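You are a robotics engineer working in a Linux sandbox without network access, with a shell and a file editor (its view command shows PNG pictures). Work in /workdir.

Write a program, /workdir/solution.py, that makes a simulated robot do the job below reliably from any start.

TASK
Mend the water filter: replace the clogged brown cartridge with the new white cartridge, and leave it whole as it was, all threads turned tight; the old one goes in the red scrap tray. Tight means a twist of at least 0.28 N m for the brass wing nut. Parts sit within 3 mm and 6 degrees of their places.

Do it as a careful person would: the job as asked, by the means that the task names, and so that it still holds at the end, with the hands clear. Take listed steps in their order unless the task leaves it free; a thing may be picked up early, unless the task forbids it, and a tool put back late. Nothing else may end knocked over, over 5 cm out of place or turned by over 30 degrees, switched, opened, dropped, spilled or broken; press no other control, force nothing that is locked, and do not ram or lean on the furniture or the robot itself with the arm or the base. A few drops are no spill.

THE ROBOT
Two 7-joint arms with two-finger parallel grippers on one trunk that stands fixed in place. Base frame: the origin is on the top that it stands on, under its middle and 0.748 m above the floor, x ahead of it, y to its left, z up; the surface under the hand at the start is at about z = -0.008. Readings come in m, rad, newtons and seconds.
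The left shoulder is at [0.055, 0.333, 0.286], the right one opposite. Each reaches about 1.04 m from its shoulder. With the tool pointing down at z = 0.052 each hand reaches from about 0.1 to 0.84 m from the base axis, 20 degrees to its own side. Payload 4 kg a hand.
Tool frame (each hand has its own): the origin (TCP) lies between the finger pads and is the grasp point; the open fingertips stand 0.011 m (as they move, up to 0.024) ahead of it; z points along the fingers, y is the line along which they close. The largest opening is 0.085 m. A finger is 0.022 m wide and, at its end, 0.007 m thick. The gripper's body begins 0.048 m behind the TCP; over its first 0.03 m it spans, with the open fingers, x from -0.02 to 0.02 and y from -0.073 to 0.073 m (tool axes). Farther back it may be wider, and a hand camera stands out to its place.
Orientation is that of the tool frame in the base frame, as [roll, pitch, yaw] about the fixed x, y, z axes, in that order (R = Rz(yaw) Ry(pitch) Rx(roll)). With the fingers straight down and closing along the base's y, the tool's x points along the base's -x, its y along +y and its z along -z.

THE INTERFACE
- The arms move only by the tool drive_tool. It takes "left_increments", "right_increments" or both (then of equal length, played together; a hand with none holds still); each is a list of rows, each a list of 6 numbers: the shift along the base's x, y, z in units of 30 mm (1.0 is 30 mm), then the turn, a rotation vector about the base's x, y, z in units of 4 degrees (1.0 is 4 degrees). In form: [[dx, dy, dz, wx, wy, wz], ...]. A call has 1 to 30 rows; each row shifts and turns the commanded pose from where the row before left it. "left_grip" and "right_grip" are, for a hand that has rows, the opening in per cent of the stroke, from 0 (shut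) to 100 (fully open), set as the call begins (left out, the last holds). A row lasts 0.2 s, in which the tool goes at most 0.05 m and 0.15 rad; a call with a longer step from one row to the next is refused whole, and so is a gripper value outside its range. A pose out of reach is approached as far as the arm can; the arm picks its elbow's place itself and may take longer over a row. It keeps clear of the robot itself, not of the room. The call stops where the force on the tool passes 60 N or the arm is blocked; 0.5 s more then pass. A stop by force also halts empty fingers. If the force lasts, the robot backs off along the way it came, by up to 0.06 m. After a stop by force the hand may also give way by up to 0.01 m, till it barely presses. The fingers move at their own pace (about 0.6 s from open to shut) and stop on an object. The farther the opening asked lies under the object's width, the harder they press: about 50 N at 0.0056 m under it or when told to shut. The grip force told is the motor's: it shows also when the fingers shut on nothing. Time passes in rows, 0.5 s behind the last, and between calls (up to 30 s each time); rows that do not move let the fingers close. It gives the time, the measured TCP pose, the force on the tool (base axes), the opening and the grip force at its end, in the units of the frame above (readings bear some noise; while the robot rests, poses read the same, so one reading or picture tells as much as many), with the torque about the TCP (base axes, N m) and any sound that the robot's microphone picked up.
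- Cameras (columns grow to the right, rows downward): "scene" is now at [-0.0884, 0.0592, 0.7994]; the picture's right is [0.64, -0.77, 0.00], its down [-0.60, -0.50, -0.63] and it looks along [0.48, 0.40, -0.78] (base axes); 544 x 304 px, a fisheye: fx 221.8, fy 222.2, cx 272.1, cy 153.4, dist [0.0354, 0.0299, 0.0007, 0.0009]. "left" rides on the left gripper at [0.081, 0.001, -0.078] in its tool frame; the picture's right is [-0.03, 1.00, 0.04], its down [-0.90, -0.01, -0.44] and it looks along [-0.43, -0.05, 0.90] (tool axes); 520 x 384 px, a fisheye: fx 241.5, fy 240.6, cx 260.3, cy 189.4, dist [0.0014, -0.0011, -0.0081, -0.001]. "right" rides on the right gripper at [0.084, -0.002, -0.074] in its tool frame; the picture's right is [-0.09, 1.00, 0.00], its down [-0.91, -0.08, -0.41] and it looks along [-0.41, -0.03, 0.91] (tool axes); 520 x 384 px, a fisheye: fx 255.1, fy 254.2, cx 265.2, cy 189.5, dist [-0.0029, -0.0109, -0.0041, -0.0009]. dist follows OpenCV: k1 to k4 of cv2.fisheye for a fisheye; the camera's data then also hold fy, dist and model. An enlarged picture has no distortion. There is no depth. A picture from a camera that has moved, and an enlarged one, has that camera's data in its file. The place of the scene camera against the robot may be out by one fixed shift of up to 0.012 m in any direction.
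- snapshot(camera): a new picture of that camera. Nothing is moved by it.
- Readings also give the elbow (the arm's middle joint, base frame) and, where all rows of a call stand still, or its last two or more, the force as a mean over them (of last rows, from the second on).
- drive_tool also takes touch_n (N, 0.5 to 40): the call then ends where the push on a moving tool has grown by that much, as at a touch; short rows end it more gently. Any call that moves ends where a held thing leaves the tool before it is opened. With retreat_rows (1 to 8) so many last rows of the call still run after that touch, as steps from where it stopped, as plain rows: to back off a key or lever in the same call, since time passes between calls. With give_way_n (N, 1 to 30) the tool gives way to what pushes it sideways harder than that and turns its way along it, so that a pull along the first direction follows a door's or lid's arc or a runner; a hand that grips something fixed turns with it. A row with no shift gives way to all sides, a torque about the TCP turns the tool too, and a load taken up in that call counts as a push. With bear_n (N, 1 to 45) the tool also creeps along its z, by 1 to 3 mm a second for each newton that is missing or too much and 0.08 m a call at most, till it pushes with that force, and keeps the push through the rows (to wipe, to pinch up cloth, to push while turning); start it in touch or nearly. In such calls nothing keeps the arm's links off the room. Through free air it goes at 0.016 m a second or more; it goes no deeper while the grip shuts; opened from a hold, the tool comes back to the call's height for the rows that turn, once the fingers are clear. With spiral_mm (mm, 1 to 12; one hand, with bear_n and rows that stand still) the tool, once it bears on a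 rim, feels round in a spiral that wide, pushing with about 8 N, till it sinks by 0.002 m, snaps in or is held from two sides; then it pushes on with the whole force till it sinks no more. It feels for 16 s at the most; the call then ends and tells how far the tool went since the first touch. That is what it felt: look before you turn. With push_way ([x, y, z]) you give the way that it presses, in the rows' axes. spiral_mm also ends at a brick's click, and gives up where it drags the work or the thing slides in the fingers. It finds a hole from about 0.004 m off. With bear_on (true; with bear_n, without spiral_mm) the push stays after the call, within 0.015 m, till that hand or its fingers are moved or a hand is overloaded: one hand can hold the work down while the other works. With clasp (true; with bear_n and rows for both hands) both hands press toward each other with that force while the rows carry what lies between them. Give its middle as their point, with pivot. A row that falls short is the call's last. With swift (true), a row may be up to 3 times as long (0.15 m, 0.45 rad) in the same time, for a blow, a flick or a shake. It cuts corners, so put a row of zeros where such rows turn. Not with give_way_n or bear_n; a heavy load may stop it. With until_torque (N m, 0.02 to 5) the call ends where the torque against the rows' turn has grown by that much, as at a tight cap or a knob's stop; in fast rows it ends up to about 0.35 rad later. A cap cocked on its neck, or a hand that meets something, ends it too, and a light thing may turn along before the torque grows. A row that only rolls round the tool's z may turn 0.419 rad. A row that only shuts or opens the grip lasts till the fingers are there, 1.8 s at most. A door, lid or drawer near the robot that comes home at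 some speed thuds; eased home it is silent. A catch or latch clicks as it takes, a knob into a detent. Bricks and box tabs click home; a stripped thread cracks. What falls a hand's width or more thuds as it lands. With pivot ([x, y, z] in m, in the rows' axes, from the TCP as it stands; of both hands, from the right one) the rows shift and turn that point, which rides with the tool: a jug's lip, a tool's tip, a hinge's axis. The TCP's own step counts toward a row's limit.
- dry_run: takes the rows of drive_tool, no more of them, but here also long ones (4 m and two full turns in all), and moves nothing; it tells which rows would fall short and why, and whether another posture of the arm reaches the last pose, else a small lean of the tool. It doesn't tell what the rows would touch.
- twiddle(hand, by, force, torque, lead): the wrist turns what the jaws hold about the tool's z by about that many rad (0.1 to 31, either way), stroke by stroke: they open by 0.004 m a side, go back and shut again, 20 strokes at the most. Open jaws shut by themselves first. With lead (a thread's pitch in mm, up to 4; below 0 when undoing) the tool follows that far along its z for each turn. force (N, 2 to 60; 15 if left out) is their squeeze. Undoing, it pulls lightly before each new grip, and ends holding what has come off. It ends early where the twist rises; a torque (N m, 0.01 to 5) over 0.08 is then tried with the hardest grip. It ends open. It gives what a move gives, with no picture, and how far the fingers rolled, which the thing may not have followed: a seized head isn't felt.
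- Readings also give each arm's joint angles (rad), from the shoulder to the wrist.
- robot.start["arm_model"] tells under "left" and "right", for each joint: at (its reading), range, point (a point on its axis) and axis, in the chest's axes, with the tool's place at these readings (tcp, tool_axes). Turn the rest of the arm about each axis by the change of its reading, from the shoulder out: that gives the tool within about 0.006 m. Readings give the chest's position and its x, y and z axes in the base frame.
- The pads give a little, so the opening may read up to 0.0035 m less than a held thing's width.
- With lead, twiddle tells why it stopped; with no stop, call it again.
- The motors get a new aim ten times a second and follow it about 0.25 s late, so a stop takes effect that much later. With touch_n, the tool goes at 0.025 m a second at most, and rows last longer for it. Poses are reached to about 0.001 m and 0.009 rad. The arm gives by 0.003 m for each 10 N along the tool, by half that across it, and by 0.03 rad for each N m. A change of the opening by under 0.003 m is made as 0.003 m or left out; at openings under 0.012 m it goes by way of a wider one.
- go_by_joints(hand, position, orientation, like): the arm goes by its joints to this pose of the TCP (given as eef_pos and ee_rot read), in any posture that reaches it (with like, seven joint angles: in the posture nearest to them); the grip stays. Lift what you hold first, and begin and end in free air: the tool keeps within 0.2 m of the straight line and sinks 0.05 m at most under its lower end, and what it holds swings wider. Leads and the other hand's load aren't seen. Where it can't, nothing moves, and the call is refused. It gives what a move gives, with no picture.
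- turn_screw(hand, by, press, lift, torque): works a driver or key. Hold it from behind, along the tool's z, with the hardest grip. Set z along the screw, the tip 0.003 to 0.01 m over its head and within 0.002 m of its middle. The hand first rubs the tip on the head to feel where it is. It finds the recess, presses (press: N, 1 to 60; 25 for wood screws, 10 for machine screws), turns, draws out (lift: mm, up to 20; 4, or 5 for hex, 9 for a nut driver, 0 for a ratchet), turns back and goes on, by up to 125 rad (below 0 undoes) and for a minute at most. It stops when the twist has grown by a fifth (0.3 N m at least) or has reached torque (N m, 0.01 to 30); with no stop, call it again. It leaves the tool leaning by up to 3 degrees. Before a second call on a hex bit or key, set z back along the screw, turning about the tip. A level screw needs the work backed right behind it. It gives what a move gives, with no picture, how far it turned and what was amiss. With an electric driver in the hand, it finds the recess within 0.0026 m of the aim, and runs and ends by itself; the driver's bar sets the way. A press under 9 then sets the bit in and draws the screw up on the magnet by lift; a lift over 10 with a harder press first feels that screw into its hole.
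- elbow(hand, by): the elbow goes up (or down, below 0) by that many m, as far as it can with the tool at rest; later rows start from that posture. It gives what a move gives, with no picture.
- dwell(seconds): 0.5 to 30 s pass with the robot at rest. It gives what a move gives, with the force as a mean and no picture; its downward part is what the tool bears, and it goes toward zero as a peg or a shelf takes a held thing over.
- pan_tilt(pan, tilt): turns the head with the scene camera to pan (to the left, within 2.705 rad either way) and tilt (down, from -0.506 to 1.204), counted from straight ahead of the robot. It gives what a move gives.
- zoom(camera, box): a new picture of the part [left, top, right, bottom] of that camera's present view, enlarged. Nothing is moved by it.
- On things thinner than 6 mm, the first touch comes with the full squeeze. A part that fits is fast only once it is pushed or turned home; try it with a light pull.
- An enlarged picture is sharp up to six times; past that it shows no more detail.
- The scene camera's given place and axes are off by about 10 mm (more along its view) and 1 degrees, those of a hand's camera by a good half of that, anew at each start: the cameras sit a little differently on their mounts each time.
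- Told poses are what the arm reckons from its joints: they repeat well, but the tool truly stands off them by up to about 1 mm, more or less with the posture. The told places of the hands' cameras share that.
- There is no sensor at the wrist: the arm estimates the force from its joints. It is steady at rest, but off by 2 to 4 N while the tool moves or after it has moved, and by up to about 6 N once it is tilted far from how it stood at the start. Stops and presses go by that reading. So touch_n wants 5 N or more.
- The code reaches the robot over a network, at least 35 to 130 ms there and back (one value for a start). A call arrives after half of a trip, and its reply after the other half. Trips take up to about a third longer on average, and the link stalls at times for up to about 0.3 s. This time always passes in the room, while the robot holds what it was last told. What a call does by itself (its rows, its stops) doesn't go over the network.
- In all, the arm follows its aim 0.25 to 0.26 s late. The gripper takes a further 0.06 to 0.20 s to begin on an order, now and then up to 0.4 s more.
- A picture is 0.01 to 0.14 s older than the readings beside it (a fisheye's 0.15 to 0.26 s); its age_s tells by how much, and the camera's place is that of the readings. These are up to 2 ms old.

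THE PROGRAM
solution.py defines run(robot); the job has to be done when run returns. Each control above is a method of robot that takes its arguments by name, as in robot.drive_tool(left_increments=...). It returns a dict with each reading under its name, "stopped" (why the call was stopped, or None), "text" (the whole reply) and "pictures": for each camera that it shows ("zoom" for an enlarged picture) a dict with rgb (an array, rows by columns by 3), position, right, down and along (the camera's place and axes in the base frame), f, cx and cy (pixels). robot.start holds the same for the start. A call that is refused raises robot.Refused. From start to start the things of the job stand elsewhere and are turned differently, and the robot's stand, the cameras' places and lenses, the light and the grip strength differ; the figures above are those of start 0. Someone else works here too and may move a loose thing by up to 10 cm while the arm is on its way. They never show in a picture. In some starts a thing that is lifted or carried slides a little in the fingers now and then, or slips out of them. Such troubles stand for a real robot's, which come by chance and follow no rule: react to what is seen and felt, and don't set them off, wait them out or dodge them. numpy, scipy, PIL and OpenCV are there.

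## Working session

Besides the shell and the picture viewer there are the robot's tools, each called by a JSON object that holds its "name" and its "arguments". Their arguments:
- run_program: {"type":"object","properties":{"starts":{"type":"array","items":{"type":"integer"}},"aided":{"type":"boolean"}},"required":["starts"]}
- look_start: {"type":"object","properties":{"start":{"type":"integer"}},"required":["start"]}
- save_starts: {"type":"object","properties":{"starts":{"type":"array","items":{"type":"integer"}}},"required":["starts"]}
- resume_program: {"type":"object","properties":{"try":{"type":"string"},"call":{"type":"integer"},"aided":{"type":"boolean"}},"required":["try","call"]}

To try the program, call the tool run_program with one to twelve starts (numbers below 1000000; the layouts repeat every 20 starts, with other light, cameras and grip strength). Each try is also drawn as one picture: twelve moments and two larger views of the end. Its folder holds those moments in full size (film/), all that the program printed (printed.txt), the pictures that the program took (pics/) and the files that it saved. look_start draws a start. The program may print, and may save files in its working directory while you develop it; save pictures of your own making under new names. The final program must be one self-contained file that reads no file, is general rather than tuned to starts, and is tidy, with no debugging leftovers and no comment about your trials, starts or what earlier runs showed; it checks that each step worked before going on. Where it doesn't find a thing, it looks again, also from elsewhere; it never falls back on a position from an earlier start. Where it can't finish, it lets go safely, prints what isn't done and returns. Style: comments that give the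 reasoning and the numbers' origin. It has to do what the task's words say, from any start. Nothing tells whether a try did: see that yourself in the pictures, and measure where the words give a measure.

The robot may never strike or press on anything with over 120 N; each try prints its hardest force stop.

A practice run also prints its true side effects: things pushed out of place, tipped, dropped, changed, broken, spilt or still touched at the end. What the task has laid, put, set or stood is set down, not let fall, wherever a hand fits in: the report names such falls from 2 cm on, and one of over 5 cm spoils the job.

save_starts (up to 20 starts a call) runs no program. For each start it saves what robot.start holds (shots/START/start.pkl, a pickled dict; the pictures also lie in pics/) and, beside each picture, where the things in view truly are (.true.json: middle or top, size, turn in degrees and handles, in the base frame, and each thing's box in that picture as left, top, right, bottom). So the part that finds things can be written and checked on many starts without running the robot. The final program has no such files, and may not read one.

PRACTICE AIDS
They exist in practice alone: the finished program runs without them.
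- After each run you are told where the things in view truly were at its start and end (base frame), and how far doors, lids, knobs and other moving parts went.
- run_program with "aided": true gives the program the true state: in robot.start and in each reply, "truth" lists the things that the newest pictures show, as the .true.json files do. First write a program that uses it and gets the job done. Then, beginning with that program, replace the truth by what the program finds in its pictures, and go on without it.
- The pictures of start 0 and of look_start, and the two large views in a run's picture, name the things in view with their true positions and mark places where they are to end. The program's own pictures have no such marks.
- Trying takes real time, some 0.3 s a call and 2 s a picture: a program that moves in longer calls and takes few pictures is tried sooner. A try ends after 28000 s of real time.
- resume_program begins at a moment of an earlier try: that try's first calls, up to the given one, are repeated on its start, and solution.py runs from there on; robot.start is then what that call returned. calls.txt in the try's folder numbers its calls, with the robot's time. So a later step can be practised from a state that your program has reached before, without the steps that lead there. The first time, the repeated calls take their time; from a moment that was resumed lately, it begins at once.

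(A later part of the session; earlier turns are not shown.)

```bash
cd /workdir && cat src/p4_scene.py; cat dev/tail.py
```

```text
# ---------------------------------------------------------------- what stands where

FILTER, TABLE, TRAY, IN_HAND, ASTRAY = "on the filter", "on the table", "in the tray", "in the hand", "astray"
ROD_TOP = 0.193  # above the table, at size 1
SURE = 0.6  # share of a part's edges that must be found; on other things they reach about 0.5


class Part:
    """A loose part. Lengths are given in mm at size 1, heights from its foot.

    grip: the width where it is held; floor: what the fingertips must stay above;
    seat: its foot above the table when fitted; entry: where the rod's tip has to find its hole;
    waist, girth: height and width of the place to hold it by when it has fallen over;
    leans: the hand's leans that suit it, the best first;
    falls: the ways it can lie, as tilt and turn about its own axis, in degrees."""

    def __init__(self, name, shape, place, leans, falls, **lengths):
        self.name, self.shape, self.place, self.leans, self.falls = name, shape, place, leans, falls
        self.lengths, self.pose = lengths, None
        self.lookalikes = []  # places where it seemed to be and wasn't

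    def size(self, name):
        return self.lengths[name] / 1000 * self.pose.scale

    def middle(self, pose=None):
        return (pose or self.pose).to_base(self.lengths["height"] / 2000 * UP)

    @property
    def top(self):
        return self.pose.p[2] + self.shape.extent(self.pose, UP)

    @property
    def bottom(self):
        return self.pose.p[2] - self.shape.extent(self.pose, -UP)

    @property
    def radius(self):
        """Round its middle, seen from above."""
        return math.hypot(self.size("radius"), self.size("height") / 2 * math.sin(self.pose.tilt))

    @property
    def fallen(self):
        return self.pose.tilt > 0.5

    @property
    def grip_height(self):
        """The TCP's height over the foot when it is held upright."""
        return self.size("floor") + 0.002 + fingertip(self.size("grip"))

    def resting(self, place, orientation):
        """Its pose when it rests that way with its middle over a place."""
        pose = self.pose._replace(p=np.zeros(3), R=orientation)
        return pose.shifted(place + at(-self.middle(pose), self.shape.extent(pose, -UP)))

    def ways_to_lie(self):
        """Orientations 20 degrees apart, which is as far as a fit finds its way."""
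        return [turn(yaw * UP) @ turn([tilt, 0, 0]) @ turn(spin * UP) for tilt, spin in np.radians(self.falls)
                for yaw in np.radians(range(0, 360, 20) if tilt < math.pi else [0])]


Finding = namedtuple("Finding", "pose share")


def best(findings):
    return max(findings, key=lambda finding: finding[1], default=(None, 0.0))


def recognise(shape, guess, view, span, freedom=slack(0.005, 0.002), count=5):
    """Fits of a shape at the likeliest places near the guess, each with the share of its edges found."""
    # A standing nut is found by its hub, and its wings are then tried all round.
    by_hub = shape is NUT and guess.tilt < 0.5
    turnable = slack(0, yaw=0.15 * (shape is NUT or math.sin(guess.tilt) > 0.5))
    findings = []
    for pose in candidates(HUB if by_hub else shape, guess, view, span, count):
        if by_hub:
            pose, _ = fit(HUB, pose, [view], freedom, (3, 2))
            pose, _ = best(fit(NUT, pose._replace(R=turn(yaw * UP) @ pose.R), [view], turnable, (3,))
                           for yaw in np.radians(range(-90, 90, 10)))
        findings.append(fit(shape, pose, [view], freedom + turnable, (4, 2.5, 1.5, 1.5)))
    return findings


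class Scene:
    """What is known of the parts, the filter's base, the tray and the room between them."""

    def __init__(self, shoulders):
        # The rod stands 56 mm out of a cartridge and the palm is 48 mm behind the TCP,
        # so a hand has to lean for a good hold on one.
        cartridge = dict(leans=(0.6, 0.8), falls=[(90, 0)], height=92, radius=27, grip=54, floor=55,
                         seat=45, entry=0, waist=65, girth=54)
        self.old = Part("old cartridge", CARTRIDGE, FILTER, **cartridge)
        self.new = Part("new cartridge", CARTRIDGE, TABLE, **cartridge)
        self.cap = Part("cap", CAP, FILTER, leans=(0,), falls=[(130, 0), (180, 0)], height=24, radius=22,
                        grip=24, floor=12, seat=129, entry=0, waist=10, girth=44)
        self.dome = Part("dome", DOME, FILTER, leans=(0, 0.3), falls=[(90, 0)], height=135, radius=41,
                         grip=34, floor=117, seat=45, entry=113, waist=130, girth=34)
        self.nut = Part("wing nut", NUT, FILTER, leans=(0,), falls=[(90, 20), (90, -20), (123, 0)], height=22,
                        radius=19, grip=16.5, floor=0, seat=180, entry=0, waist=16, girth=37)
        self.parts = [self.nut, self.dome, self.cap, self.old, self.new]
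        self.shoulders = shoulders
        self.base = None  # the filter's axis at the table's height, with its size factor
        self.tray = None  # corners of its rim
        self.bare = self.walls = None  # places on the table that are free; borders of what else stands there

    @property
    def table(self):
        return self.base.p[2]

    @property
    def rod_top(self):
        return self.table + ROD_TOP * self.base.scale

    @property
    def tray_floor(self):
        return at(self.tray.mean(axis=0), self.table + 0.004)

    def seat(self, part):
        return self.base._replace(p=self.base.to_base(part.lengths["seat"] / 1000 * UP))

    def in_tray(self, part):
        outline = self.tray[:, :2].astype(np.float32)
        return cv2.pointPolygonTest(outline, part.middle()[:2].tolist(), True) > 0.02

    def map_table(self, view):
        """From the head's view: whatever is neither table nor a known thing counts as a wall."""
        plan = Plan(view, AHEAD, 0.75)
        bare = plan.bare()
        self.bare = plan.places[::4, ::4][bare[::4, ::4]]
        known = [(self.base.p, 0.11, 0.04), (self.base.p, 0.07, 0.2), (np.zeros(3), 0.1, 0.0)]
        known += [(shoulder, 0.1, 0.4) for shoulder in self.shoulders]
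        if self.tray is not None:
            known.append((self.tray_floor, 0.125, 0.0))
        if self.new.pose:
            known.append((self.new.pose.p, 0.05, 0.1))
        for place, radius, top in known:
            for height in np.linspace(0, top, 8):
                bare |= apart(plan.places + (view.eye - plan.places) * height / view.eye[2], place) < radius
        other = cv2.morphologyEx((~bare).astype(np.uint8), cv2.MORPH_OPEN, np.ones((9, 9)))
        border = np.vstack([c[::4, 0] for c in cv2.findContours(other, cv2.RETR_LIST, cv2.CHAIN_APPROX_NONE)[0]])
        self.walls = plan.places[border[:, 1], border[:, 0]]

    def posts(self, arm, skip=None):
        """All that this arm's hand must keep clear of, as upright cylinders: x, y, radius, top.

        `skip` is the part that it goes for, or FILTER for all that is on the rod."""
        # The filter's plate with its pipes, its bowl, the head's mast and the arms' bases.
        posts = [(self.base.p, 0.085, 0.04), (self.base.p, 0.05, 0.06), ((-0.01, 0.0), 0.06, 1.0)]
        posts += [(shoulder, 0.05, 0.35 if shoulder is arm.shoulder else 1.0) for shoulder in self.shoulders]
        posts += [(place, 0.005, 0.25) for place in self.walls]  # as high as the leaflet
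        if skip != FILTER:
            posts.append((self.base.p, 0.005, self.rod_top))
        posts += [(part.middle(), part.radius, part.top) for part in self.parts
                  if part.pose and part is not skip and part.place not in (IN_HAND, ASTRAY, skip)]
        if self.tray is not None:
            posts += [(a + share * (b - a), 0.02, 0.035) for a, b in zip(self.tray, np.roll(self.tray, 1, axis=0))
                      for share in (0, 0.25, 0.5, 0.75)]
        return np.array([(*place[:2], radius, top) for place, radius, top in posts])

    def parking_spot(self, arm):
        """A bare place near the filter, in easy reach, with 12 cm for the open hand all round.

        Low things may come 4 cm nearer, as only the fingers get down to them."""
        posts = self.posts(arm)
        room = (apart(self.bare[:, None], posts) - posts[:, 2] + 0.04 * (posts[:, 3] < 0.045)).min(axis=1)
        room[(apart(self.bare, self.tray_floor) < 0.12) | (self.bare[:, 0] < 0.08)] = 0
        awkward = np.maximum(np.abs(apart(self.bare, arm.shoulder) - 0.46) - 0.09, 0)
        merit = np.minimum(room, 0.12) - awkward - 0.1 * apart(self.bare, self.base.p)
        return at(self.bare[np.argmax(merit)], self.table)

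    def lookouts(self, first):
        """Places to look at in a search: the given one, then more and more of the table round it."""
        places = self.bare[apart(self.bare, first) < 0.45]
        place = first
        while True:
            yield at(place, self.table)
            places = places[apart(places, place) > 0.14]
            if not len(places):
                return
            place = places[np.argmin(apart(places, first))]

    def spot(self, part, view, place, orientations=(np.eye(3),)):
        """Look for a loose part within 13 cm of a place. Tells whether it is there, and notes where."""
        twins = [other.middle() for other in self.parts if other.shape is part.shape and other is not part]
        findings = [finding for orientation in orientations
                    for finding in recognise(part.shape, part.resting(place, orientation), view, 0.13)]
        pose, share = best((pose, share) for pose, share in findings
                           if all(apart(part.middle(pose), taken) > 0.045 for taken in twins + [self.base.p])
                           and all(apart(part.middle(pose), wrong) > 0.015 for wrong in part.lookalikes))
        if share > SURE:
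            part.pose = part.resting(at(part.middle(pose), place[2]), pose.R)
        return share > SURE

    def update(self, view, skip=None):
        """Someone may have moved things by up to 10 cm: look for all that should be in this view."""
        for part in self.parts:
            if part.place == TABLE and part is not skip and apart(part.pose.p, view.eye) < 0.3:
                self.spot(part, view, at(part.pose.p, self.table))




# ======================= dev logging (not in the final program)
import re, pickle, traceback, sys, time, functools
np.set_printoptions(precision=4, suppress=True, linewidth=200)
_real_run = run
DEV = dict(views=[], lines=[], truth={}, n=0, job=None, clock=0)
NAMES = {'old cartridge': 'clogged brown cartridge', 'new cartridge': 'white cartridge', 'cap': 'black sealing cap', 'dome': 'clear filter dome', 'wing nut': 'brass wing nut'}
def L(*a): DEV['lines'].append(f"{DEV['n']:4d} {DEV['clock']:6.1f} " + ' '.join(str(x) for x in a))
def stack():
    f = sys._getframe(2); o = []
    while f:
        if f.f_code.co_name not in ('run', 'work', 'attempt', 'go_by_joints', 'w', 'call', '<genexpr>', '<listcomp>', 'drive', '<module>') and f.f_globals is globals(): o.append(f.f_code.co_name)
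        f = f.f_back
    return '/'.join(o[::-1])
class Spy:
    def __init__(s, r):
        s.r = r; s.start = r.start; s.Refused = r.Refused; s.note(r.start)
    def note(s, rep):
        for t in rep.get('truth', []):
            o = DEV['truth'].get(t['name']); DEV['truth'][t['name']] = t; j = DEV['job']
            if o and 'centre' in t and j and not (j.hold and NAMES[j.hold.part.name] == t['name']) and np.linalg.norm(np.subtract(t['centre'], o['centre'])) > .004:
                L('   MOVED', t['name'], o['centre'], '->', t['centre'], 'tilt', t.get('tilt'))
    def __getattr__(s, name):
        def call(**kw):
            try: rep = getattr(s.r, name)(**kw)
            except s.r.Refused as e: L('REFUSED', name, e); raise
            DEV['n'] += 1; DEV['clock'] = rep.get('clock', DEV['clock']); s.note(rep)
            h = kw.get('hand') or ('left' if 'left_increments' in kw else 'right' if 'right_increments' in kw else None)
            if h and h + '_eef_pos' in rep:
                ex = [l for l in rep['text'].split('\n') if not l.startswith(('left_', 'right_', 'chest', 'head', 'clock', 'left joints', 'right joints'))]
                ex = ' '.join(ex).replace("the commanded pose now lies on the row's line, as far along as the tool got", '').replace('the force on the tool changed by as much as was asked', 'TOUCH')
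                j = DEV['job']; t = j and j.hold and DEV['truth'].get(NAMES[j.hold.part.name]); tt = ''
                if t:
                    R = Rotation.from_euler('xyz', rep[h + '_ee_rot']).as_matrix()
                    tt = f"held{np.round((np.array(t['centre']) - rep[h + '_eef_pos']) @ R * 1000).astype(int)} tilt{t.get('tilt')} yaw{round(wrap(t['yaw'] - math.degrees(bearing(R[:, 0])), 180))}"
                L(stack(), h[0], np.round(np.array(rep[h + '_eef_pos']) * 1000, 1), 'F', np.round(rep[h + '_ft_force']).astype(int), 'T', rep[h + '_torque'][2], 'w', round(rep[h + '_gripper_width'] * 1000, 1), 'q', np.round(rep[h + '_joint angles'], 1), tt, ex, rep['stopped'] or '')
            return rep
        return call
def wrap_fn(name, after, owner=None):
    f = getattr(owner, name) if owner else globals()[name]
    def w(*a, **k):
        r = f(*a, **k); after(r, *a, **k); return r
    setattr(owner, name, w) if owner else globals().__setitem__(name, w)
def shape_name(sh): return ([k for k, v in globals().items() if v is sh] or ['?'])[0]
def on_view(v, *a, **k):
    j = DEV['job']; v.dev = dict(n=DEV['n'], where=stack(), truth=dict(DEV['truth']), held=j.hold and j.hold.part.name, fits=[], parts={p.name: (p.place, p.pose and tuple(p.pose)) for p in j.scene.parts}); DEV['views'].append(v)
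wrap_fn('enlarge', on_view)
LAST = {}
def note(r, shape, guess, views):
    if r[0] is None: return L('   FIT', stack().split('/')[-1], 'nothing')
    for v in views: v.dev['fits'].append((shape_name(shape), tuple(r[0]), r[1], tuple(guess)))
    L('   FIT', '/'.join([x for x in stack().split('/') if x not in ('note', 'on_best', 'on_fit')][-2:]), shape_name(shape), np.round(r[0].p * 1000, 1), 'tilt', round(math.degrees(r[0].tilt), 1), 's', round(r[0].scale, 3), 'share', round(r[1], 2))
def on_fit(r, shape, guess, views, *a, **k):
    LAST['a'] = (shape, guess, views)
    f = sys._getframe(2).f_code.co_name
    if f == 'measure_filter' or f == 'calibrate' and len(views) > 1: note(r, *LAST['a'])
def on_best(r, *a):
    if sys._getframe(2).f_code.co_name not in ('recognise', 'calibrate'): note(r, *LAST['a'])
wrap_fn('fit', on_fit); wrap_fn('best', on_best)
wrap_fn('__init__', lambda r, j, *a: DEV.update(job=j), Job)
_print = print
def print(*a): L('PRINT', *a); _print(DEV['n'], re.sub(r'stopped.*hand.: |; the commanded.*|Trying again', '', ' '.join(map(str, a)))[-150:])
def run(robot):
    try: _real_run(Spy(robot))
    except Exception: L(traceback.format_exc()); print(traceback.format_exc()[-150:])
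    _print('end', DEV['n'], DEV['clock'])
    open('log.txt', 'w').write('\n'.join(DEV['lines']) + '\n')
    j = DEV['job'].scene
    pickle.dump(dict(views=[dict(v.dev, focal=v.focal, centre=v.centre, camera=tuple(v.camera), tool=v.tool and tuple(v.tool), width=v.width) for v in DEV['views']],
                     base=j.base and tuple(j.base), tray=j.tray, walls=j.walls, bare=j.bare, truth=DEV['truth']), open('log.pkl', 'wb'))
```

```bash
cd /workdir && head -c 29000 src/p5_job.py
```

```text
# ---------------------------------------------------------------- the job

PITCH = 0.00125  # of the M8 rod
THREAD_START = 0.005  # under the rod's tip, which is plain
TIGHT = 0.6  # N m: the 0.28 asked for, and twice the 0.15 that a reading may be off
# The hub grips best 22.5 degrees off the wings. With the hand that far ahead in
# the way that it turns, the wings bear on the fingers as soon as the hub slips.
LEAD = math.pi / 8
PLAY = 0.034  # the open fingers stand this much wider than the part
TRIES = 10  # for each step

# Balls round the open fingers, the palm, the wrist and the camera: x, y, z, radius in the tool frame.
HAND_BALLS = np.array(
    [(0, side * y, z, radius) for side in (1, -1)
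     for y, z, radius in ((0.045, 0.005, 0.013), (0.052, -0.025, 0.02), (0.05, -0.065, 0.026))]
    + [(0, 0, -back, 0.048) for back in (0.115, 0.17, 0.22, 0.27, 0.31)] + [(0.082, 0, -0.09, 0.032)])

Stance = namedtuple("Stance", "cost pose")
# The part in the hand, its pose in the tool frame, the width between the fingers, the lean to leave it with.
Hold = namedtuple("Hold", "part pose width lean")


class Job:
    def __init__(self, robot):
        self.robot = robot
        self.arms = [Arm(robot, side) for side in ("left", "right")]
        self.arm = None  # the one at work; the other waits, raised
        self.hold = None
        self.facing = bearing(sum(arm.tool.p for arm in self.arms))  # the hands start over the work
        self.scene = scene = Scene([arm.shoulder for arm in self.arms])
        self.steps = [(scene.nut, TABLE), (scene.dome, TABLE), (scene.cap, TABLE), (scene.old, TRAY),
                      (scene.new, FILTER), (scene.cap, FILTER), (scene.dome, FILTER), (scene.nut, FILTER)]

    # ------------------------------------------------------------ getting about

    def stance(self, arm, point, lean, yaws=None, ahead=0.0, skip=None, up_to=0.0):
        """The best tool pose with the TCP `ahead` m short of a point; out of reach, it costs 100.

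        The arm must also reach from there straight up to the height `up_to`."""
        posts, options = self.scene.posts(arm, skip), [Stance(100, None)]
        for yaw in yaws or bearing(point - arm.shoulder) + np.linspace(-2.4, 2.4, 25):
            pose = Pose(point - ahead * heading(yaw), pointing(yaw, lean))
            low, high = arm.posture(pose), arm.posture(pose._replace(p=at(pose.p, max(up_to, pose.p[2]))))
            if low and high:
                balls = pose.to_base(HAND_BALLS[:, :3])[:, None]
                gaps = np.hypot(np.maximum(apart(balls, posts) - posts[:, 2], 0),
                                np.maximum(balls[..., 2] - posts[:, 3], 0)) - HAND_BALLS[:, 3:]
                # First comes room, up to 35 mm; then a wrist and an elbow near the middle of their ranges.
                strain = 0.3 * abs(low[6]) + 0.5 * abs(low[4]) + 2 * max(0.5 - low[5], 0) + 2 * max(0.9 - high[3], 0)
                options.append(Stance(150 * max(0.035 - gaps.min(), 0) + strain, pose))
        return min(options, key=lambda option: option.cost)

    def stance_at(self, arm, part, place, point, lean, yaws=None):
        """The same for taking or leaving a part: on the filter, the hand has to lift it over the rod."""
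        clear = self.scene.rod_top + 0.012 if place == FILTER else self.scene.table + 0.06
        return self.stance(arm, point, lean, yaws, skip=FILTER if place == FILTER else part,
                           up_to=clear + part.grip_height)

    def carry_height(self):
        """The TCP's height at which the fingers, or what they hold, pass 3 cm over the filter."""
        return self.scene.rod_top + 0.03 + (self.hold.part.grip_height if self.hold else 0.045)

    def rise(self):
        high = self.arm.raised(self.arm.aim, self.carry_height())
        if high.p[2] > self.arm.aim.p[2] + 0.002:
            self.arm.move(high)

    def travel(self, stance):
        """Up, and over everything to a place above the stance."""
        if stance.pose is None:
            raise Mishap(f"a place is out of the {self.arm.side} arm's reach")
        self.rise()
        self.arm.swing(self.arm.raised(stance.pose, self.carry_height()))

    def raise_arm(self, arm):
        """Upright over its base, out of the way of the other arm and of the head's view."""
        arm.swing(Pose(arm.shoulder + 0.4 * heading(self.facing) + 0.5 * UP, pointing(self.facing, 0.85)))

    def use(self, arm):
        if self.arm and arm is not self.arm:
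            self.rise()
            self.raise_arm(self.arm)
        self.arm = arm

    # ------------------------------------------------------------ looking

    def overlook(self, place):
        """A wide view of a place from the carrying height, or None if no hand gets there.

        The hand stays short of the place, by more if it leans or is full, so as not to hide it."""
        options = [(self.stance(arm, at(place, self.scene.table + 0.28), lean,
                                ahead=(0.09 if self.hold else 0.04) + 0.13 * lean), arm, lean)
                   for arm in ([self.arm] if self.hold else self.arms)
                   for lean in ([max(self.hold.lean, 0)] if self.hold else [0, 0.5])]
        stance, arm, _ = min(options, key=lambda o: o[0].cost + 4 * (o[1] is not self.arm) + 4 * o[2])
        if stance.pose is None:
            return None
        self.use(arm)
        self.travel(stance)
        if not (arm.calibrated or self.hold):
            arm.calibrate()
        return arm.look(at(place, self.scene.table + 0.03), 0.17)

    def search(self, place):
        """Views of a place and then of the table round it, each with the place that it shows."""
        for lookout in self.scene.lookouts(place):
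            view = self.overlook(lookout)
            if view:
                yield view, lookout

    def survey(self):
        """Find the filter, the tray and the new cartridge: roughly with the head, then with a hand."""
        scene, lens = self.scene, self.robot.start["pictures"]["scene"]
        for arm in sorted(self.arms, key=lambda arm: -arm.tool.p[2]):
            self.raise_arm(arm)
        for pan, tilt in ((0, 1.0), (0.6, 0.9), (-0.6, 0.9)):
            self.use(None)
            self.robot.pan_tilt(pan=self.facing + pan, tilt=tilt)
            self.robot.dwell(seconds=0.5)
            wide = enlarge(self.robot, "scene", lens, UP, 1.0)
            sightings = [(place, enlarge(self.robot, "scene", lens, wide.camera.to_own(place), 0.36))
                         for place in filter_sightings(wide)]
            for place, near in sightings:
                scene.base, scene.tray = Pose(place), tray_outline(wide, place, 0.5)
                pose, share = best(recognise(CARTRIDGE, scene.base, near, 0.36, slack(0.01, size=0.05)))
                scene.new.pose = pose if share > 0.75 else None  # from this far, other things fit better too
                scene.map_table(wide)
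                if self.measure_filter():
                    if scene.tray is None:
                        self.find_tray()
                    if scene.new.place == ASTRAY:
                        self.find(scene.new)
                    scene.map_table(wide)
                    return
        raise Mishap("the filter is nowhere to be seen")

    def measure_filter(self):
        """With a hand camera from three sides: the filter's axis, height and size, and how the nut sits.
        Tells whether it is there."""
        scene = self.scene
        if not self.overlook(scene.base.p):
            return False
        # A smaller filter is also a lower one; that settles how far off it is in a single view.
        arm, guesses = self.arm, [Pose(at(scene.base.p, 0.18 * size - 0.006), scale=size)
                                  for size in np.linspace(0.88, 1.12, 7)]
        view = arm.look(guesses[3].p, 0.07)
        knob, share = best(finding for guess in guesses for finding in
                           recognise(KNOB_WITH_HUB, guess, view, 0.06, slack(0.005, 0.002, size=0.02)))
        above = Pose(knob.p + 0.075 * UP, pointing(bearing(knob.p - arm.shoulder)))
        if share < 0.45 or not arm.posture(above):
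            return False
        arm.swing(above)
        views = []
        for angle in (1.4, -2.8, 1.4):
            arm.spin(angle)
            views.append(arm.look(knob.p, 0.045))
        guesses = [Pose(view.eye + stretch * (knob.p - view.eye), scale=stretch * knob.scale)
                   for stretch in np.linspace(0.92, 1.08, 9)]
        knob, _ = best(fit(KNOB_WITH_HUB, guess, views, slack(0.01, 0.01, size=0.05), (20, 12, 8, 5, 3, 2))
                       for guess in guesses)
        knob, _ = fit(KNOB_TOP, knob, views, slack(0.01, 0.01, size=0.05))  # the nut may sit short of tight
        nut, _ = best(recognise(NUT, knob.shifted(0.001 * UP), views[-1], 0.003))
        nut, share = fit(NUT, nut, views, slack(0.002, 0.002, yaw=0.1))
        if share < 0.45:
            return False
        scene.nut.pose = nut
        scene.base = knob.shifted(-scene.nut.size("seat") * UP)
        for part in (scene.dome, scene.cap, scene.old):
            part.pose = scene.seat(part)
        scene.new.place = TABLE if scene.new.pose else ASTRAY
        scene.new.pose = scene.base._replace(p=at((scene.new.pose or scene.base).p, scene.table))
        return True

    def find_tray(self):
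        scene = self.scene
        for view, place in self.search(scene.base.p if scene.tray is None else scene.tray_floor):
            tray = tray_outline(view, place, 0.25)
            if tray is not None:
                scene.tray = tray
                return
        raise Mishap("the tray is nowhere to be seen")

    def find(self, part):
        """Look for a loose part. One that was let fall, or isn't seen standing, may lie any way up."""
        scene = self.scene
        for view, place in self.search(part.middle()):
            scene.update(view, part)
            if (part.place != ASTRAY and scene.spot(part, view, place)
                    or scene.spot(part, view, place, [np.eye(3)] + part.ways_to_lie())):
                part.place = TABLE
                return
        part.lookalikes.clear()
        raise Mishap(f"the {part.name} is nowhere to be seen")

    def sight(self, part):
        """Measure a part closely from where the hand is."""
        view = self.arm.look(at(part.middle(), part.top), part.radius + 0.025)
        pose, share = best(recognise(part.shape, part.pose, view, 0.015, slack(0.005, 0.003)))
        if share < 0.55:
            part.lookalikes.append(part.middle())
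            raise Mishap(f"the {part.name} is not where it should be")
        part.pose = pose

    def check_hold(self):
        """Measure how the part sits in the hand: between flat pads it can slide, and swivel about the tool's y."""
        arm, part, held = self.arm, self.hold.part, self.hold.pose
        part.pose = arm.tool.carry(held)
        view = arm.look(at(part.middle(), part.top), part.radius + 0.025)
        view.camera, view.tool = arm.mount, Pose(np.zeros(3))
        freedom = np.array([0.003, 0.0005, 0.003, 0, 0.1, 0.3 * (part is self.scene.nut)])
        pads = Pose(0.015 * UP)
        guesses = [Pose(pads.p - sag * held.R[:, 2], turn([0, swivel, 0])).carry(pads.relate(held))
                   for swivel in np.linspace(-0.4, 0.4, 11) for sag in (0, 0.004, 0.008)]
        pose, share = best(fit(part.shape, guess, [view], freedom, (12, 8, 5, 3, 2, 1.5)) for guess in guesses)
        if share > 0.5:
            self.hold = self.hold._replace(pose=pose)
        return share > 0.5

    # ------------------------------------------------------------ taking

    def grasp(self, part, stance, width, lean):
        """Come down over the part, correct the stance by a close look, and close the fingers on it."""
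        arm, grip = self.arm, part.pose.relate(stance.pose or part.pose)
        self.travel(stance)
        if not arm.calibrated:
            arm.calibrate()
        arm.grip(width + PLAY)
        if arm.lower(part.top + 0.035):
            raise Mishap(f"something is in the way to the {part.name}")
        self.sight(part)
        pose = part.pose.carry(grip)
        arm.move(pose._replace(p=at(pose.p, arm.aim.p[2])))
        if part.fallen:
            # A thin part that lies needs the fingertips right down, so they feel for the table.
            arm.grip(width + 0.012)
            if arm.lower(pose.p[2] + 0.01) or arm.lower(pose.p[2], 6, 0.002):
                arm.move(arm.aim.shifted(0.0015 * UP))
        elif arm.lower(pose.p[2]):
            raise Mishap(f"something is in the way to the {part.name}")
        self.close_on(part, width)
        self.hold = Hold(part, arm.aim.relate(part.pose), arm.width, lean)
        part.lookalikes.clear()
        if part is self.scene.nut and part.place == FILTER:
            self.unscrew()
        part.place = IN_HAND
        arm.move(arm.aim.shifted(0.03 * UP), 0.005)

    def close_on(self, part, width):
        self.arm.grip(0)
        if not -0.0035 < self.arm.width - width < 0.002:  # the pads give by up to 3.5 mm
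            raise Mishap(f"the fingers did not close on the {part.name} as they should")

    def take(self, part, goal):
        """Pick up a standing part, with the arm and the lean that suit both its place and its goal."""
        scene, lift, yaws, options = self.scene, part.grip_height * UP, None, []
        if part is scene.nut:
            wings = part.pose.yaw + (LEAD if part.place == FILTER else -LEAD)
            yaws = [wings, wings + math.pi]
        for arm in self.arms:
            for rank, lean in enumerate(part.leans):
                stance = self.stance_at(arm, part, part.place, part.pose.p + lift, lean, yaws)
                cost = 1.1 * stance.cost + rank + (arm is not self.arm)
                if goal != TABLE:
                    foot = scene.seat(part).p if goal == FILTER else scene.tray_floor
                    cost += self.stance_at(arm, part, goal, foot + lift, lean).cost
                options.append((cost, arm, stance, lean))
        _, arm, stance, lean = min(options, key=lambda option: option[0])
        self.use(arm)
        self.grasp(part, stance, part.size("grip"), lean)

    def take_fallen(self, part):
        """Pick up a fallen part with the hand leaning one way, so that it stands when the hand leans the other.

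        Near the table the hand can lean 0.65 rad onto its camera's side and 1.25 rad the other way.
        That leaves an upturned cap 70 degrees over, from where it rocks back by itself.
        Without room to lean, the part is only carried to a free place."""
        swing, toward = min(part.pose.tilt, 1.9), bearing(part.pose.R[:, 2])
        waist, width, options = part.pose.to_base(part.lengths["waist"] / 1000 * UP), part.size("girth"), []
        for yaw, lean, then, extra in ((toward, -0.34 * swing, 0.66 * swing, 0), (toward, 0, 0, 5),
                                       (toward + math.pi, 0.66 * swing, -0.34 * swing, 0), (toward + math.pi, 0, 0, 6)):
            for arm in self.arms:
                stance = self.stance_at(arm, part, TABLE, waist, lean, [yaw] if part.pose.tilt < 3 else None)
                options.append((stance.cost + extra + (arm is not self.arm), arm, stance, then))
        _, arm, stance, then = min(options, key=lambda option: option[0])
        if stance.pose:
            # The waist is held 8 mm from the fingertips, which keeps them off the table when it stands.
            stance = stance._replace(pose=stance.pose.carry(Pose((0.008 - fingertip(width)) * UP)))
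        self.use(arm)
        self.grasp(part, stance, width, then)

    # ------------------------------------------------------------ leaving

    def bring(self, foot, place):
        """Carry the part to above where its foot is to stand."""
        part = self.hold.part
        self.travel(self.stance_at(self.arm, part, place, foot + part.grip_height * UP, self.hold.lean))

    def line_up(self, place):
        """Hold the part with its lowest point at this place, upright unless it is far over.
        Returns the TCP's height above that point."""
        part, pose = self.hold.part, self.arm.aim.carry(self.hold.pose)
        levelling = turn(np.cross(pose.R[:, 2], UP) * (pose.tilt < 0.6) / np.sinc(min(pose.tilt, 0.6) / math.pi))
        pose = part.resting(place, levelling @ pose.R)
        orientation = levelling @ self.arm.aim.R
        self.arm.move(Pose(pose.p - orientation @ self.hold.pose.p, orientation), 0.01)
        return self.arm.aim.p[2] - place[2]

    def let_go(self, place):
        """Open, lift off and see that the part stands."""
        arm, (part, held, width, _) = self.arm, self.hold
        part.pose, part.place, self.hold = arm.tool.carry(held), place, None
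        if part.fallen:
            part.place = ASTRAY
        else:
            part.pose = part.resting(at(part.middle(), part.bottom), turn(part.pose.yaw * UP))
        arm.grip(width + PLAY)
        arm.move(arm.aim._replace(p=at(arm.aim.p, part.top + 0.035)), 0.01)
        if part.place != ASTRAY:
            self.sight(part)

    def set_down(self, goal):
        arm, scene, part = self.arm, self.scene, self.hold.part
        if goal == TRAY:
            self.find_tray()
            foot = scene.tray_floor
        else:
            scene.update(next(self.search(scene.parking_spot(arm)))[0])
            foot = scene.parking_spot(arm)
        self.bring(foot, goal)
        self.check_hold()
        if not arm.lower(foot[2] + part.grip_height + 0.05):
            down = foot[2] + self.line_up(foot + 0.04 * UP)
            landed = arm.lower(down + 0.005) or arm.lower(down - 0.012, 6, 0.002)
            if landed and arm.tool.p[2] < down + 0.008:
                return self.let_go(goal)
        scene.bare = scene.bare[apart(scene.bare, foot) > 0.06]
        raise Mishap(f"the {part.name} found no footing")

    def fit_on(self):
        """Slide the held part over the rod and down to its seat."""
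        arm, scene, part = self.arm, self.scene, self.hold.part
        seat = scene.seat(part).p
        rest = scene.rod_top - THREAD_START if part is scene.nut else seat[2]
        self.bring(seat, FILTER)
        # It is lined up 8 mm over the rod's tip; the dome once more where the tip nears its hole.
        for entry in sorted({0, part.size("entry")}):
            if entry and arm.lower(arm.aim.p[2] - entry + 0.004):
                raise Mishap(f"the {part.name} caught on something")
            if not self.check_hold() or part is scene.nut and not self.holds_squarely():
                raise Mishap(f"the {part.name} sits badly in the fingers")
            hang = self.line_up(at(seat, scene.rod_top - entry + 0.008))
        for _ in range(2):
            if not arm.lower(rest + hang + 0.004, 10, 0.003):
                arm.lower(rest + hang - 0.008, 10, 0.002)
            if arm.tool.p[2] - hang < rest + 0.0015:
                break
            arm.drive(rows=5, bear_n=12, spiral_mm=4)
            arm.aim = arm.tool
        else:
            raise Mishap(f"the {part.name} does not go down")
        part.place = FILTER
        if part is scene.nut:
            self.screw_down(seat[2] + hang)
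        self.let_go(FILTER)
        if abs(part.pose.p[2] - seat[2]) > 0.0025:
            raise Mishap(f"the {part.name} is not on its seat")

    # ------------------------------------------------------------ the thread

    def holds_squarely(self):
        """Whether the nut's axis is near enough to the tool's for the hand to turn it."""
        return self.hold.pose.tilt > math.pi - 0.04 and apart(self.hold.pose.p, (0, 0)) < 0.0015

    def regrip(self, angle):
        """Open past the wings, go back by half a turn and take the hub again."""
        self.arm.grip(0.05)
        self.arm.spin(angle)
        self.close_on(self.scene.nut, self.scene.nut.size("grip"))

    def nut_is_free(self):
        """Pull by 4 mm: a free nut follows, while on its thread it holds the arm back with about 12 N."""
        arm, before = self.arm, self.arm.aim.p[2]
        arm.drive(0.004 * UP, rows=2)
        free = arm.tool.p[2] - before > 0.0032
        if not free:
            arm.drive(-0.004 * UP, rows=2)
        return free

    def unscrew(self):
        """In strokes of half a turn, as the elbow swings wide in longer ones. The thread has about 7 turns."""
        arm = self.arm
        for _ in range(24):
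            stroke = max(math.pi / 2 - arm.twist(arm.aim), 0.2)
            arm.spin(stroke, PITCH * stroke / (2 * math.pi))
            if self.nut_is_free():
                return
            self.regrip(-math.pi)
        raise Mishap("the wing nut does not come off")

    def nut_is_tight(self):
        """Turn on in small steps and read the twist at rest, against what the open hand reads.

        A seated nut takes 1.5 N m more for each radian, so a step adds less than 0.1 N m."""
        arm, nut = self.arm, self.scene.nut
        arm.grip(0.05)
        idle = arm.read("torque")[2]
        self.close_on(nut, nut.size("grip"))
        for _ in range(12):
            arm.spin(-0.05)
            if arm.read("torque")[2] - idle > TIGHT:
                return True
        return False

    def screw_down(self, seated):
        arm = self.arm
        for _ in range(30):
            if arm.twist(arm.aim) < 0.2 - math.pi / 2:
                self.regrip(math.pi)
            stroke = math.pi / 2 + arm.twist(arm.aim)
            sink = min(PITCH * stroke / (2 * math.pi), max(arm.aim.p[2] - seated, 0))
            if arm.spin(-stroke, -sink, until_torque=0.4) and self.nut_is_tight():
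                return
        raise Mishap("the wing nut does not get tight")

    # ------------------------------------------------------------ all in order

    def recover(self, part):
        """After a mishap: keep what is still carried; else open, and note where the part has likely got to."""
        arm, scene = self.arm, self.scene
        arm.drive()
        if part.place == IN_HAND and abs(arm.width - self.hold.width) < 0.004:
            return
        if self.hold:
            foot, self.hold = arm.tool.carry(self.hold.pose).p, None
            part.place, part.pose = FILTER, scene.seat(part)
            if apart(arm.tool.p, scene.base.p) > 0.015:
                part.place, part.pose = ASTRAY, part.resting(at(arm.tool.p, scene.table), np.eye(3))
            elif part is scene.nut:
                part.pose = part.pose._replace(p=at(part.pose.p, min(foot[2], scene.rod_top - THREAD_START)))
        arm.grip(max(arm.width, part.size("grip") + PLAY))
        self.rise()

    def attempt(self, part, goal):
        """One try at a step. A part that is still in the hand, or has fallen over, is stood on the table first."""
        if self.hold:
            self.set_down(TABLE)
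        if part.place != FILTER:
            self.find(part)
        if part.fallen:
            self.take_fallen(part)
            self.set_down(TABLE)
            return False
        self.take(part, goal)
        if goal == FILTER:
            self.fit_on()
        else:
            self.set_down(goal)
        return True

    def move(self, part, goal):
        for _ in range(TRIES):
            try:
                if self.attempt(part, goal):
                    return
            except Mishap as mishap:
                print(f"Trying again: {mishap}")
                self.recover(part)
        raise Mishap(f"the {part.name} could not be put {goal}")

    def work(self):
        self.survey()
        while self.steps:
            self.move(*self.steps[0])
            self.steps.pop(0)
        self.use(None)


def run(robot):
    Job(robot).work()
```

```bash
cd /workdir && tail -c +29001 src/p5_job.py
```

```text
(no output)
```

```bash
cd /workdir && ls dev runs | head -120 && cat dev/v.py dev/fits.py dev/lg.sh dev/shares.py tab.py && df -h /workdir | tail -1
```

```text
dev:
build.sh
cal.pkl
cal.py
cal2.pkl
cal2.py
cal3.py
dome1.py
e10.py
e2.py
e3.py
e4.py
e5.py
e6.py
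e7.py
e8.py
e9.py
fits.py
geo.py
geo2.py
hold1.py
lg.sh
lib.py
mf.py
model1.py
shares.py
sq.sh
t.py
tail.py
v.py

runs:
002_start1
003_start1
004_start1
005_start1
006_start1
007_start1
008_start1
010_start0
010_start11
010_start13
010_start14
010_start16
010_start17
010_start19
010_start2
010_start4
010_start6
010_start7
010_start8
011_start1
012_start1
013_start1
014_start1
015_start101
015_start102
015_start111
016_start101
016_start102
016_start111
017_start100
017_start102
017_start103
017_start104
017_start105
017_start106
017_start107
017_start108
017_start109
017_start110
017_start111
017_start116
018_start100
018_start104
018_start106
018_start109
018_start111
018_start116
019_start100
019_start104
019_start106
019_start109
019_start111
019_start112
019_start113
019_start114
import pickle,glob,re,numpy as np,cv2
from PIL import Image, ImageDraw
np.set_printoptions(precision=4,suppress=True,linewidth=200)
def logs(pat):
    fs=sorted(glob.glob(f'/workdir/runs/{pat}/log.pkl'),key=lambda f:[int(x) for x in re.findall(r'\d+',f)])
    for f in fs: yield f.split('/')[-2],pickle.load(open(f,'rb'))
def sheet(ims,cols,size,out='/workdir/pics/m.png',names=None):
    o=[]
    for i,a in enumerate(ims):
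        im=Image.fromarray(np.ascontiguousarray(a)).convert('RGB'); k=size/im.size[0]; im=im.resize((size,int(im.size[1]*k)),Image.LANCZOS)
        if names: ImageDraw.Draw(im).text((3,3),str(names[i]),fill=(255,0,255))
        o.append(im)
    h=max(i.size[1] for i in o); M=Image.new('RGB',(cols*size,-(-len(o)//cols)*h))
    for i,im in enumerate(o): M.paste(im,((i%cols)*size,(i//cols)*h))
    M.save(out)
def load(*parts):
    import sys
    g=sys._getframe(1).f_globals
    for f in sorted(glob.glob('/workdir/src/p*.py')):
        if not parts or int(f.split('/')[-1][1]) in parts: exec(compile(open(f).read(),f,'exec'),g)
def draw(view,items,crop=None,k=2):
    im=cv2.resize(np.clip(view.rgb,0,255).astype(np.uint8),None,fx=k,fy=k,interpolation=cv2.INTER_CUBIC); allp=[]
    for P in items:
        uv=(view.project(P)+.5)*k-.5; allp.append(uv)
        for u in uv:
            if np.abs(u).max()<1e4: cv2.circle(im,(int(u[0]*16),int(u[1]*16)),16,(0,255,0),-1,cv2.LINE_AA,4)
    if crop and len(np.vstack(allp)):
        a=np.vstack(allp); c=(a.min(0)+a.max(0))/2; h=int(min((a.max(0)-a.min(0)).max()/2*crop+4,im.shape[0]//2)); c=np.clip(c,h,im.shape[0]-h).astype(int)
        im=im[c[1]-h:c[1]+h,c[0]-h:c[0]+h]
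    return im
def vis(shape,pose,view): return pose.to_base(shape.visible_edges(pose,view)[0])
def runviews(run,g):
    """views of a run logged by tail.py; g = globals() with the program loaded"""
    L=pickle.load(open(f'/workdir/runs/{run}/log.pkl','rb')); out=[]
    class Lazy(g['View']):
        def __init__(s): pass
        @property
        def rgb(s):
            if s._rgb is None: s._rgb=np.asarray(Image.open(s.file).convert('RGB'),np.float32)
            return s._rgb
    for d,f in zip(L['views'],sorted(glob.glob(f'/workdir/runs/{run}/pics/*_zoom.png'),key=lambda f:int(f.split('/')[-1].split('_')[0]))):
        v=Lazy(); v.file=f; v._rgb=None; v.__dict__.update(d); v.camera=g['Pose'](*d['camera']); v.tool=d['tool'] and g['Pose'](*d['tool']); v.run=run; out.append(v)
    return L,out
def runs(pat): return [f.split('/')[-2] for f in sorted(glob.glob(f'/workdir/runs/{pat}/log.txt'),key=lambda f:[int(x) for x in re.findall(r'\d+',f)])]
# fits.py runpattern [regex on where/shape | n-n] [cols] [size] [crop]: overlays of logged fits
from v import *
import sys
load(0,1,2)
a=sys.argv[1:]+[None]*5; ims=[];n=[]
for run in runs(a[0]):
    L,vs=runviews(run,globals())
    for v in vs:
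        fs=[f for f in v.fits if f[0]!='?']
        tag=f"{run[4:].replace('start','')} n{v.n} {v.where} {v.held} "+' '.join(f'{f[0]}:{f[2]:.2f}' for f in fs)
        if a[1] and not re.search(a[1],tag): continue
        it=[vis(globals()[f[0]],Pose(*f[1]),v) for f in fs]
        ims.append(draw(v,it or [np.zeros((0,3))],float(a[4] or 0))); n.append(tag.replace('move/','').replace('/look','').replace('None',''))
print(len(ims)); sheet(ims,int(a[2] or 5),int(a[3] or 380),names=n)
#!/bin/bash
# lg.sh run from to [grep]
awk -v a=$2 -v b=$3 '$1+0>=a && $1+0<=b && $1 ~ /^[0-9]+$/' /workdir/runs/$1/log.txt | grep -E "${4:-.}" | sed -E 's/move\///; s/ +/ /g; s/\[ /[/g; s/ \]/]/g; s/(stopped in row [0-9]+) \((left|right) hand\)(: [^;]*);.*/\1\3/; s/^ ?([0-9]+) [0-9.]+/\1/' | if [ -z "$Q" ]; then sed -E 's/ q \[[^]]*\]//'; else cat; fi | cut -c1-190
from v import *
import sys,collections
load(0,1,2)
res=collections.defaultdict(list)
for run in runs(sys.argv[1]):
    L,vs=runviews(run,globals())
    for v in vs:
        for name,pose,share,guess in v.fits:
            w=v.where.replace('move/','').replace('/look','').replace('line_up/','')
            onf=L['base'] and apart(pose[0],L['base'][0])<.02
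            res[(w,name,bool(onf))].append((share,*((pose[0]-guess[0])*1000)))
for k,r in sorted(res.items()):
    r=np.array(r); print(k,len(r),'low',np.sort(r[:,0])[:4].round(2),'med',np.median(r[:,0]).round(2),'dz',r[:,3].min().round(1),np.median(r[:,3]).round(1),r[:,3].max().round(1),'dxy',np.hypot(r[:,1],r[:,2]).max().round(1))
import json,pickle,sys,numpy as np
def truth(s):
    T={}
    for c in ['scene','right','left']:
        for t in json.load(open(f'shots/{s}/pics/000_{c}.true.json'))['things']:
            T.setdefault(t['name'],t)
    return T
if __name__=='__main__':
  for s in map(int,sys.argv[1:]):
    st=pickle.load(open(f'shots/{s}/start.pkl','rb'))
    print('==',s,'L',st['left_eef_pos'],'R',st['right_eef_pos'],st['head pan, tilt'], st['chest position'])
    for n,t in sorted(truth(s).items()):
        print('   ',n.ljust(25),t.get('centre',t.get('top')),t['size'],t['yaw'],t.get('tilt'),t.get('foot_top_z'), {k:v for k,v in t.items() if k not in('name','centre','top','size','yaw','tilt','foot_top_z','box')} or '')
/dev/vda        252G  2.4G   79G   3% /
```

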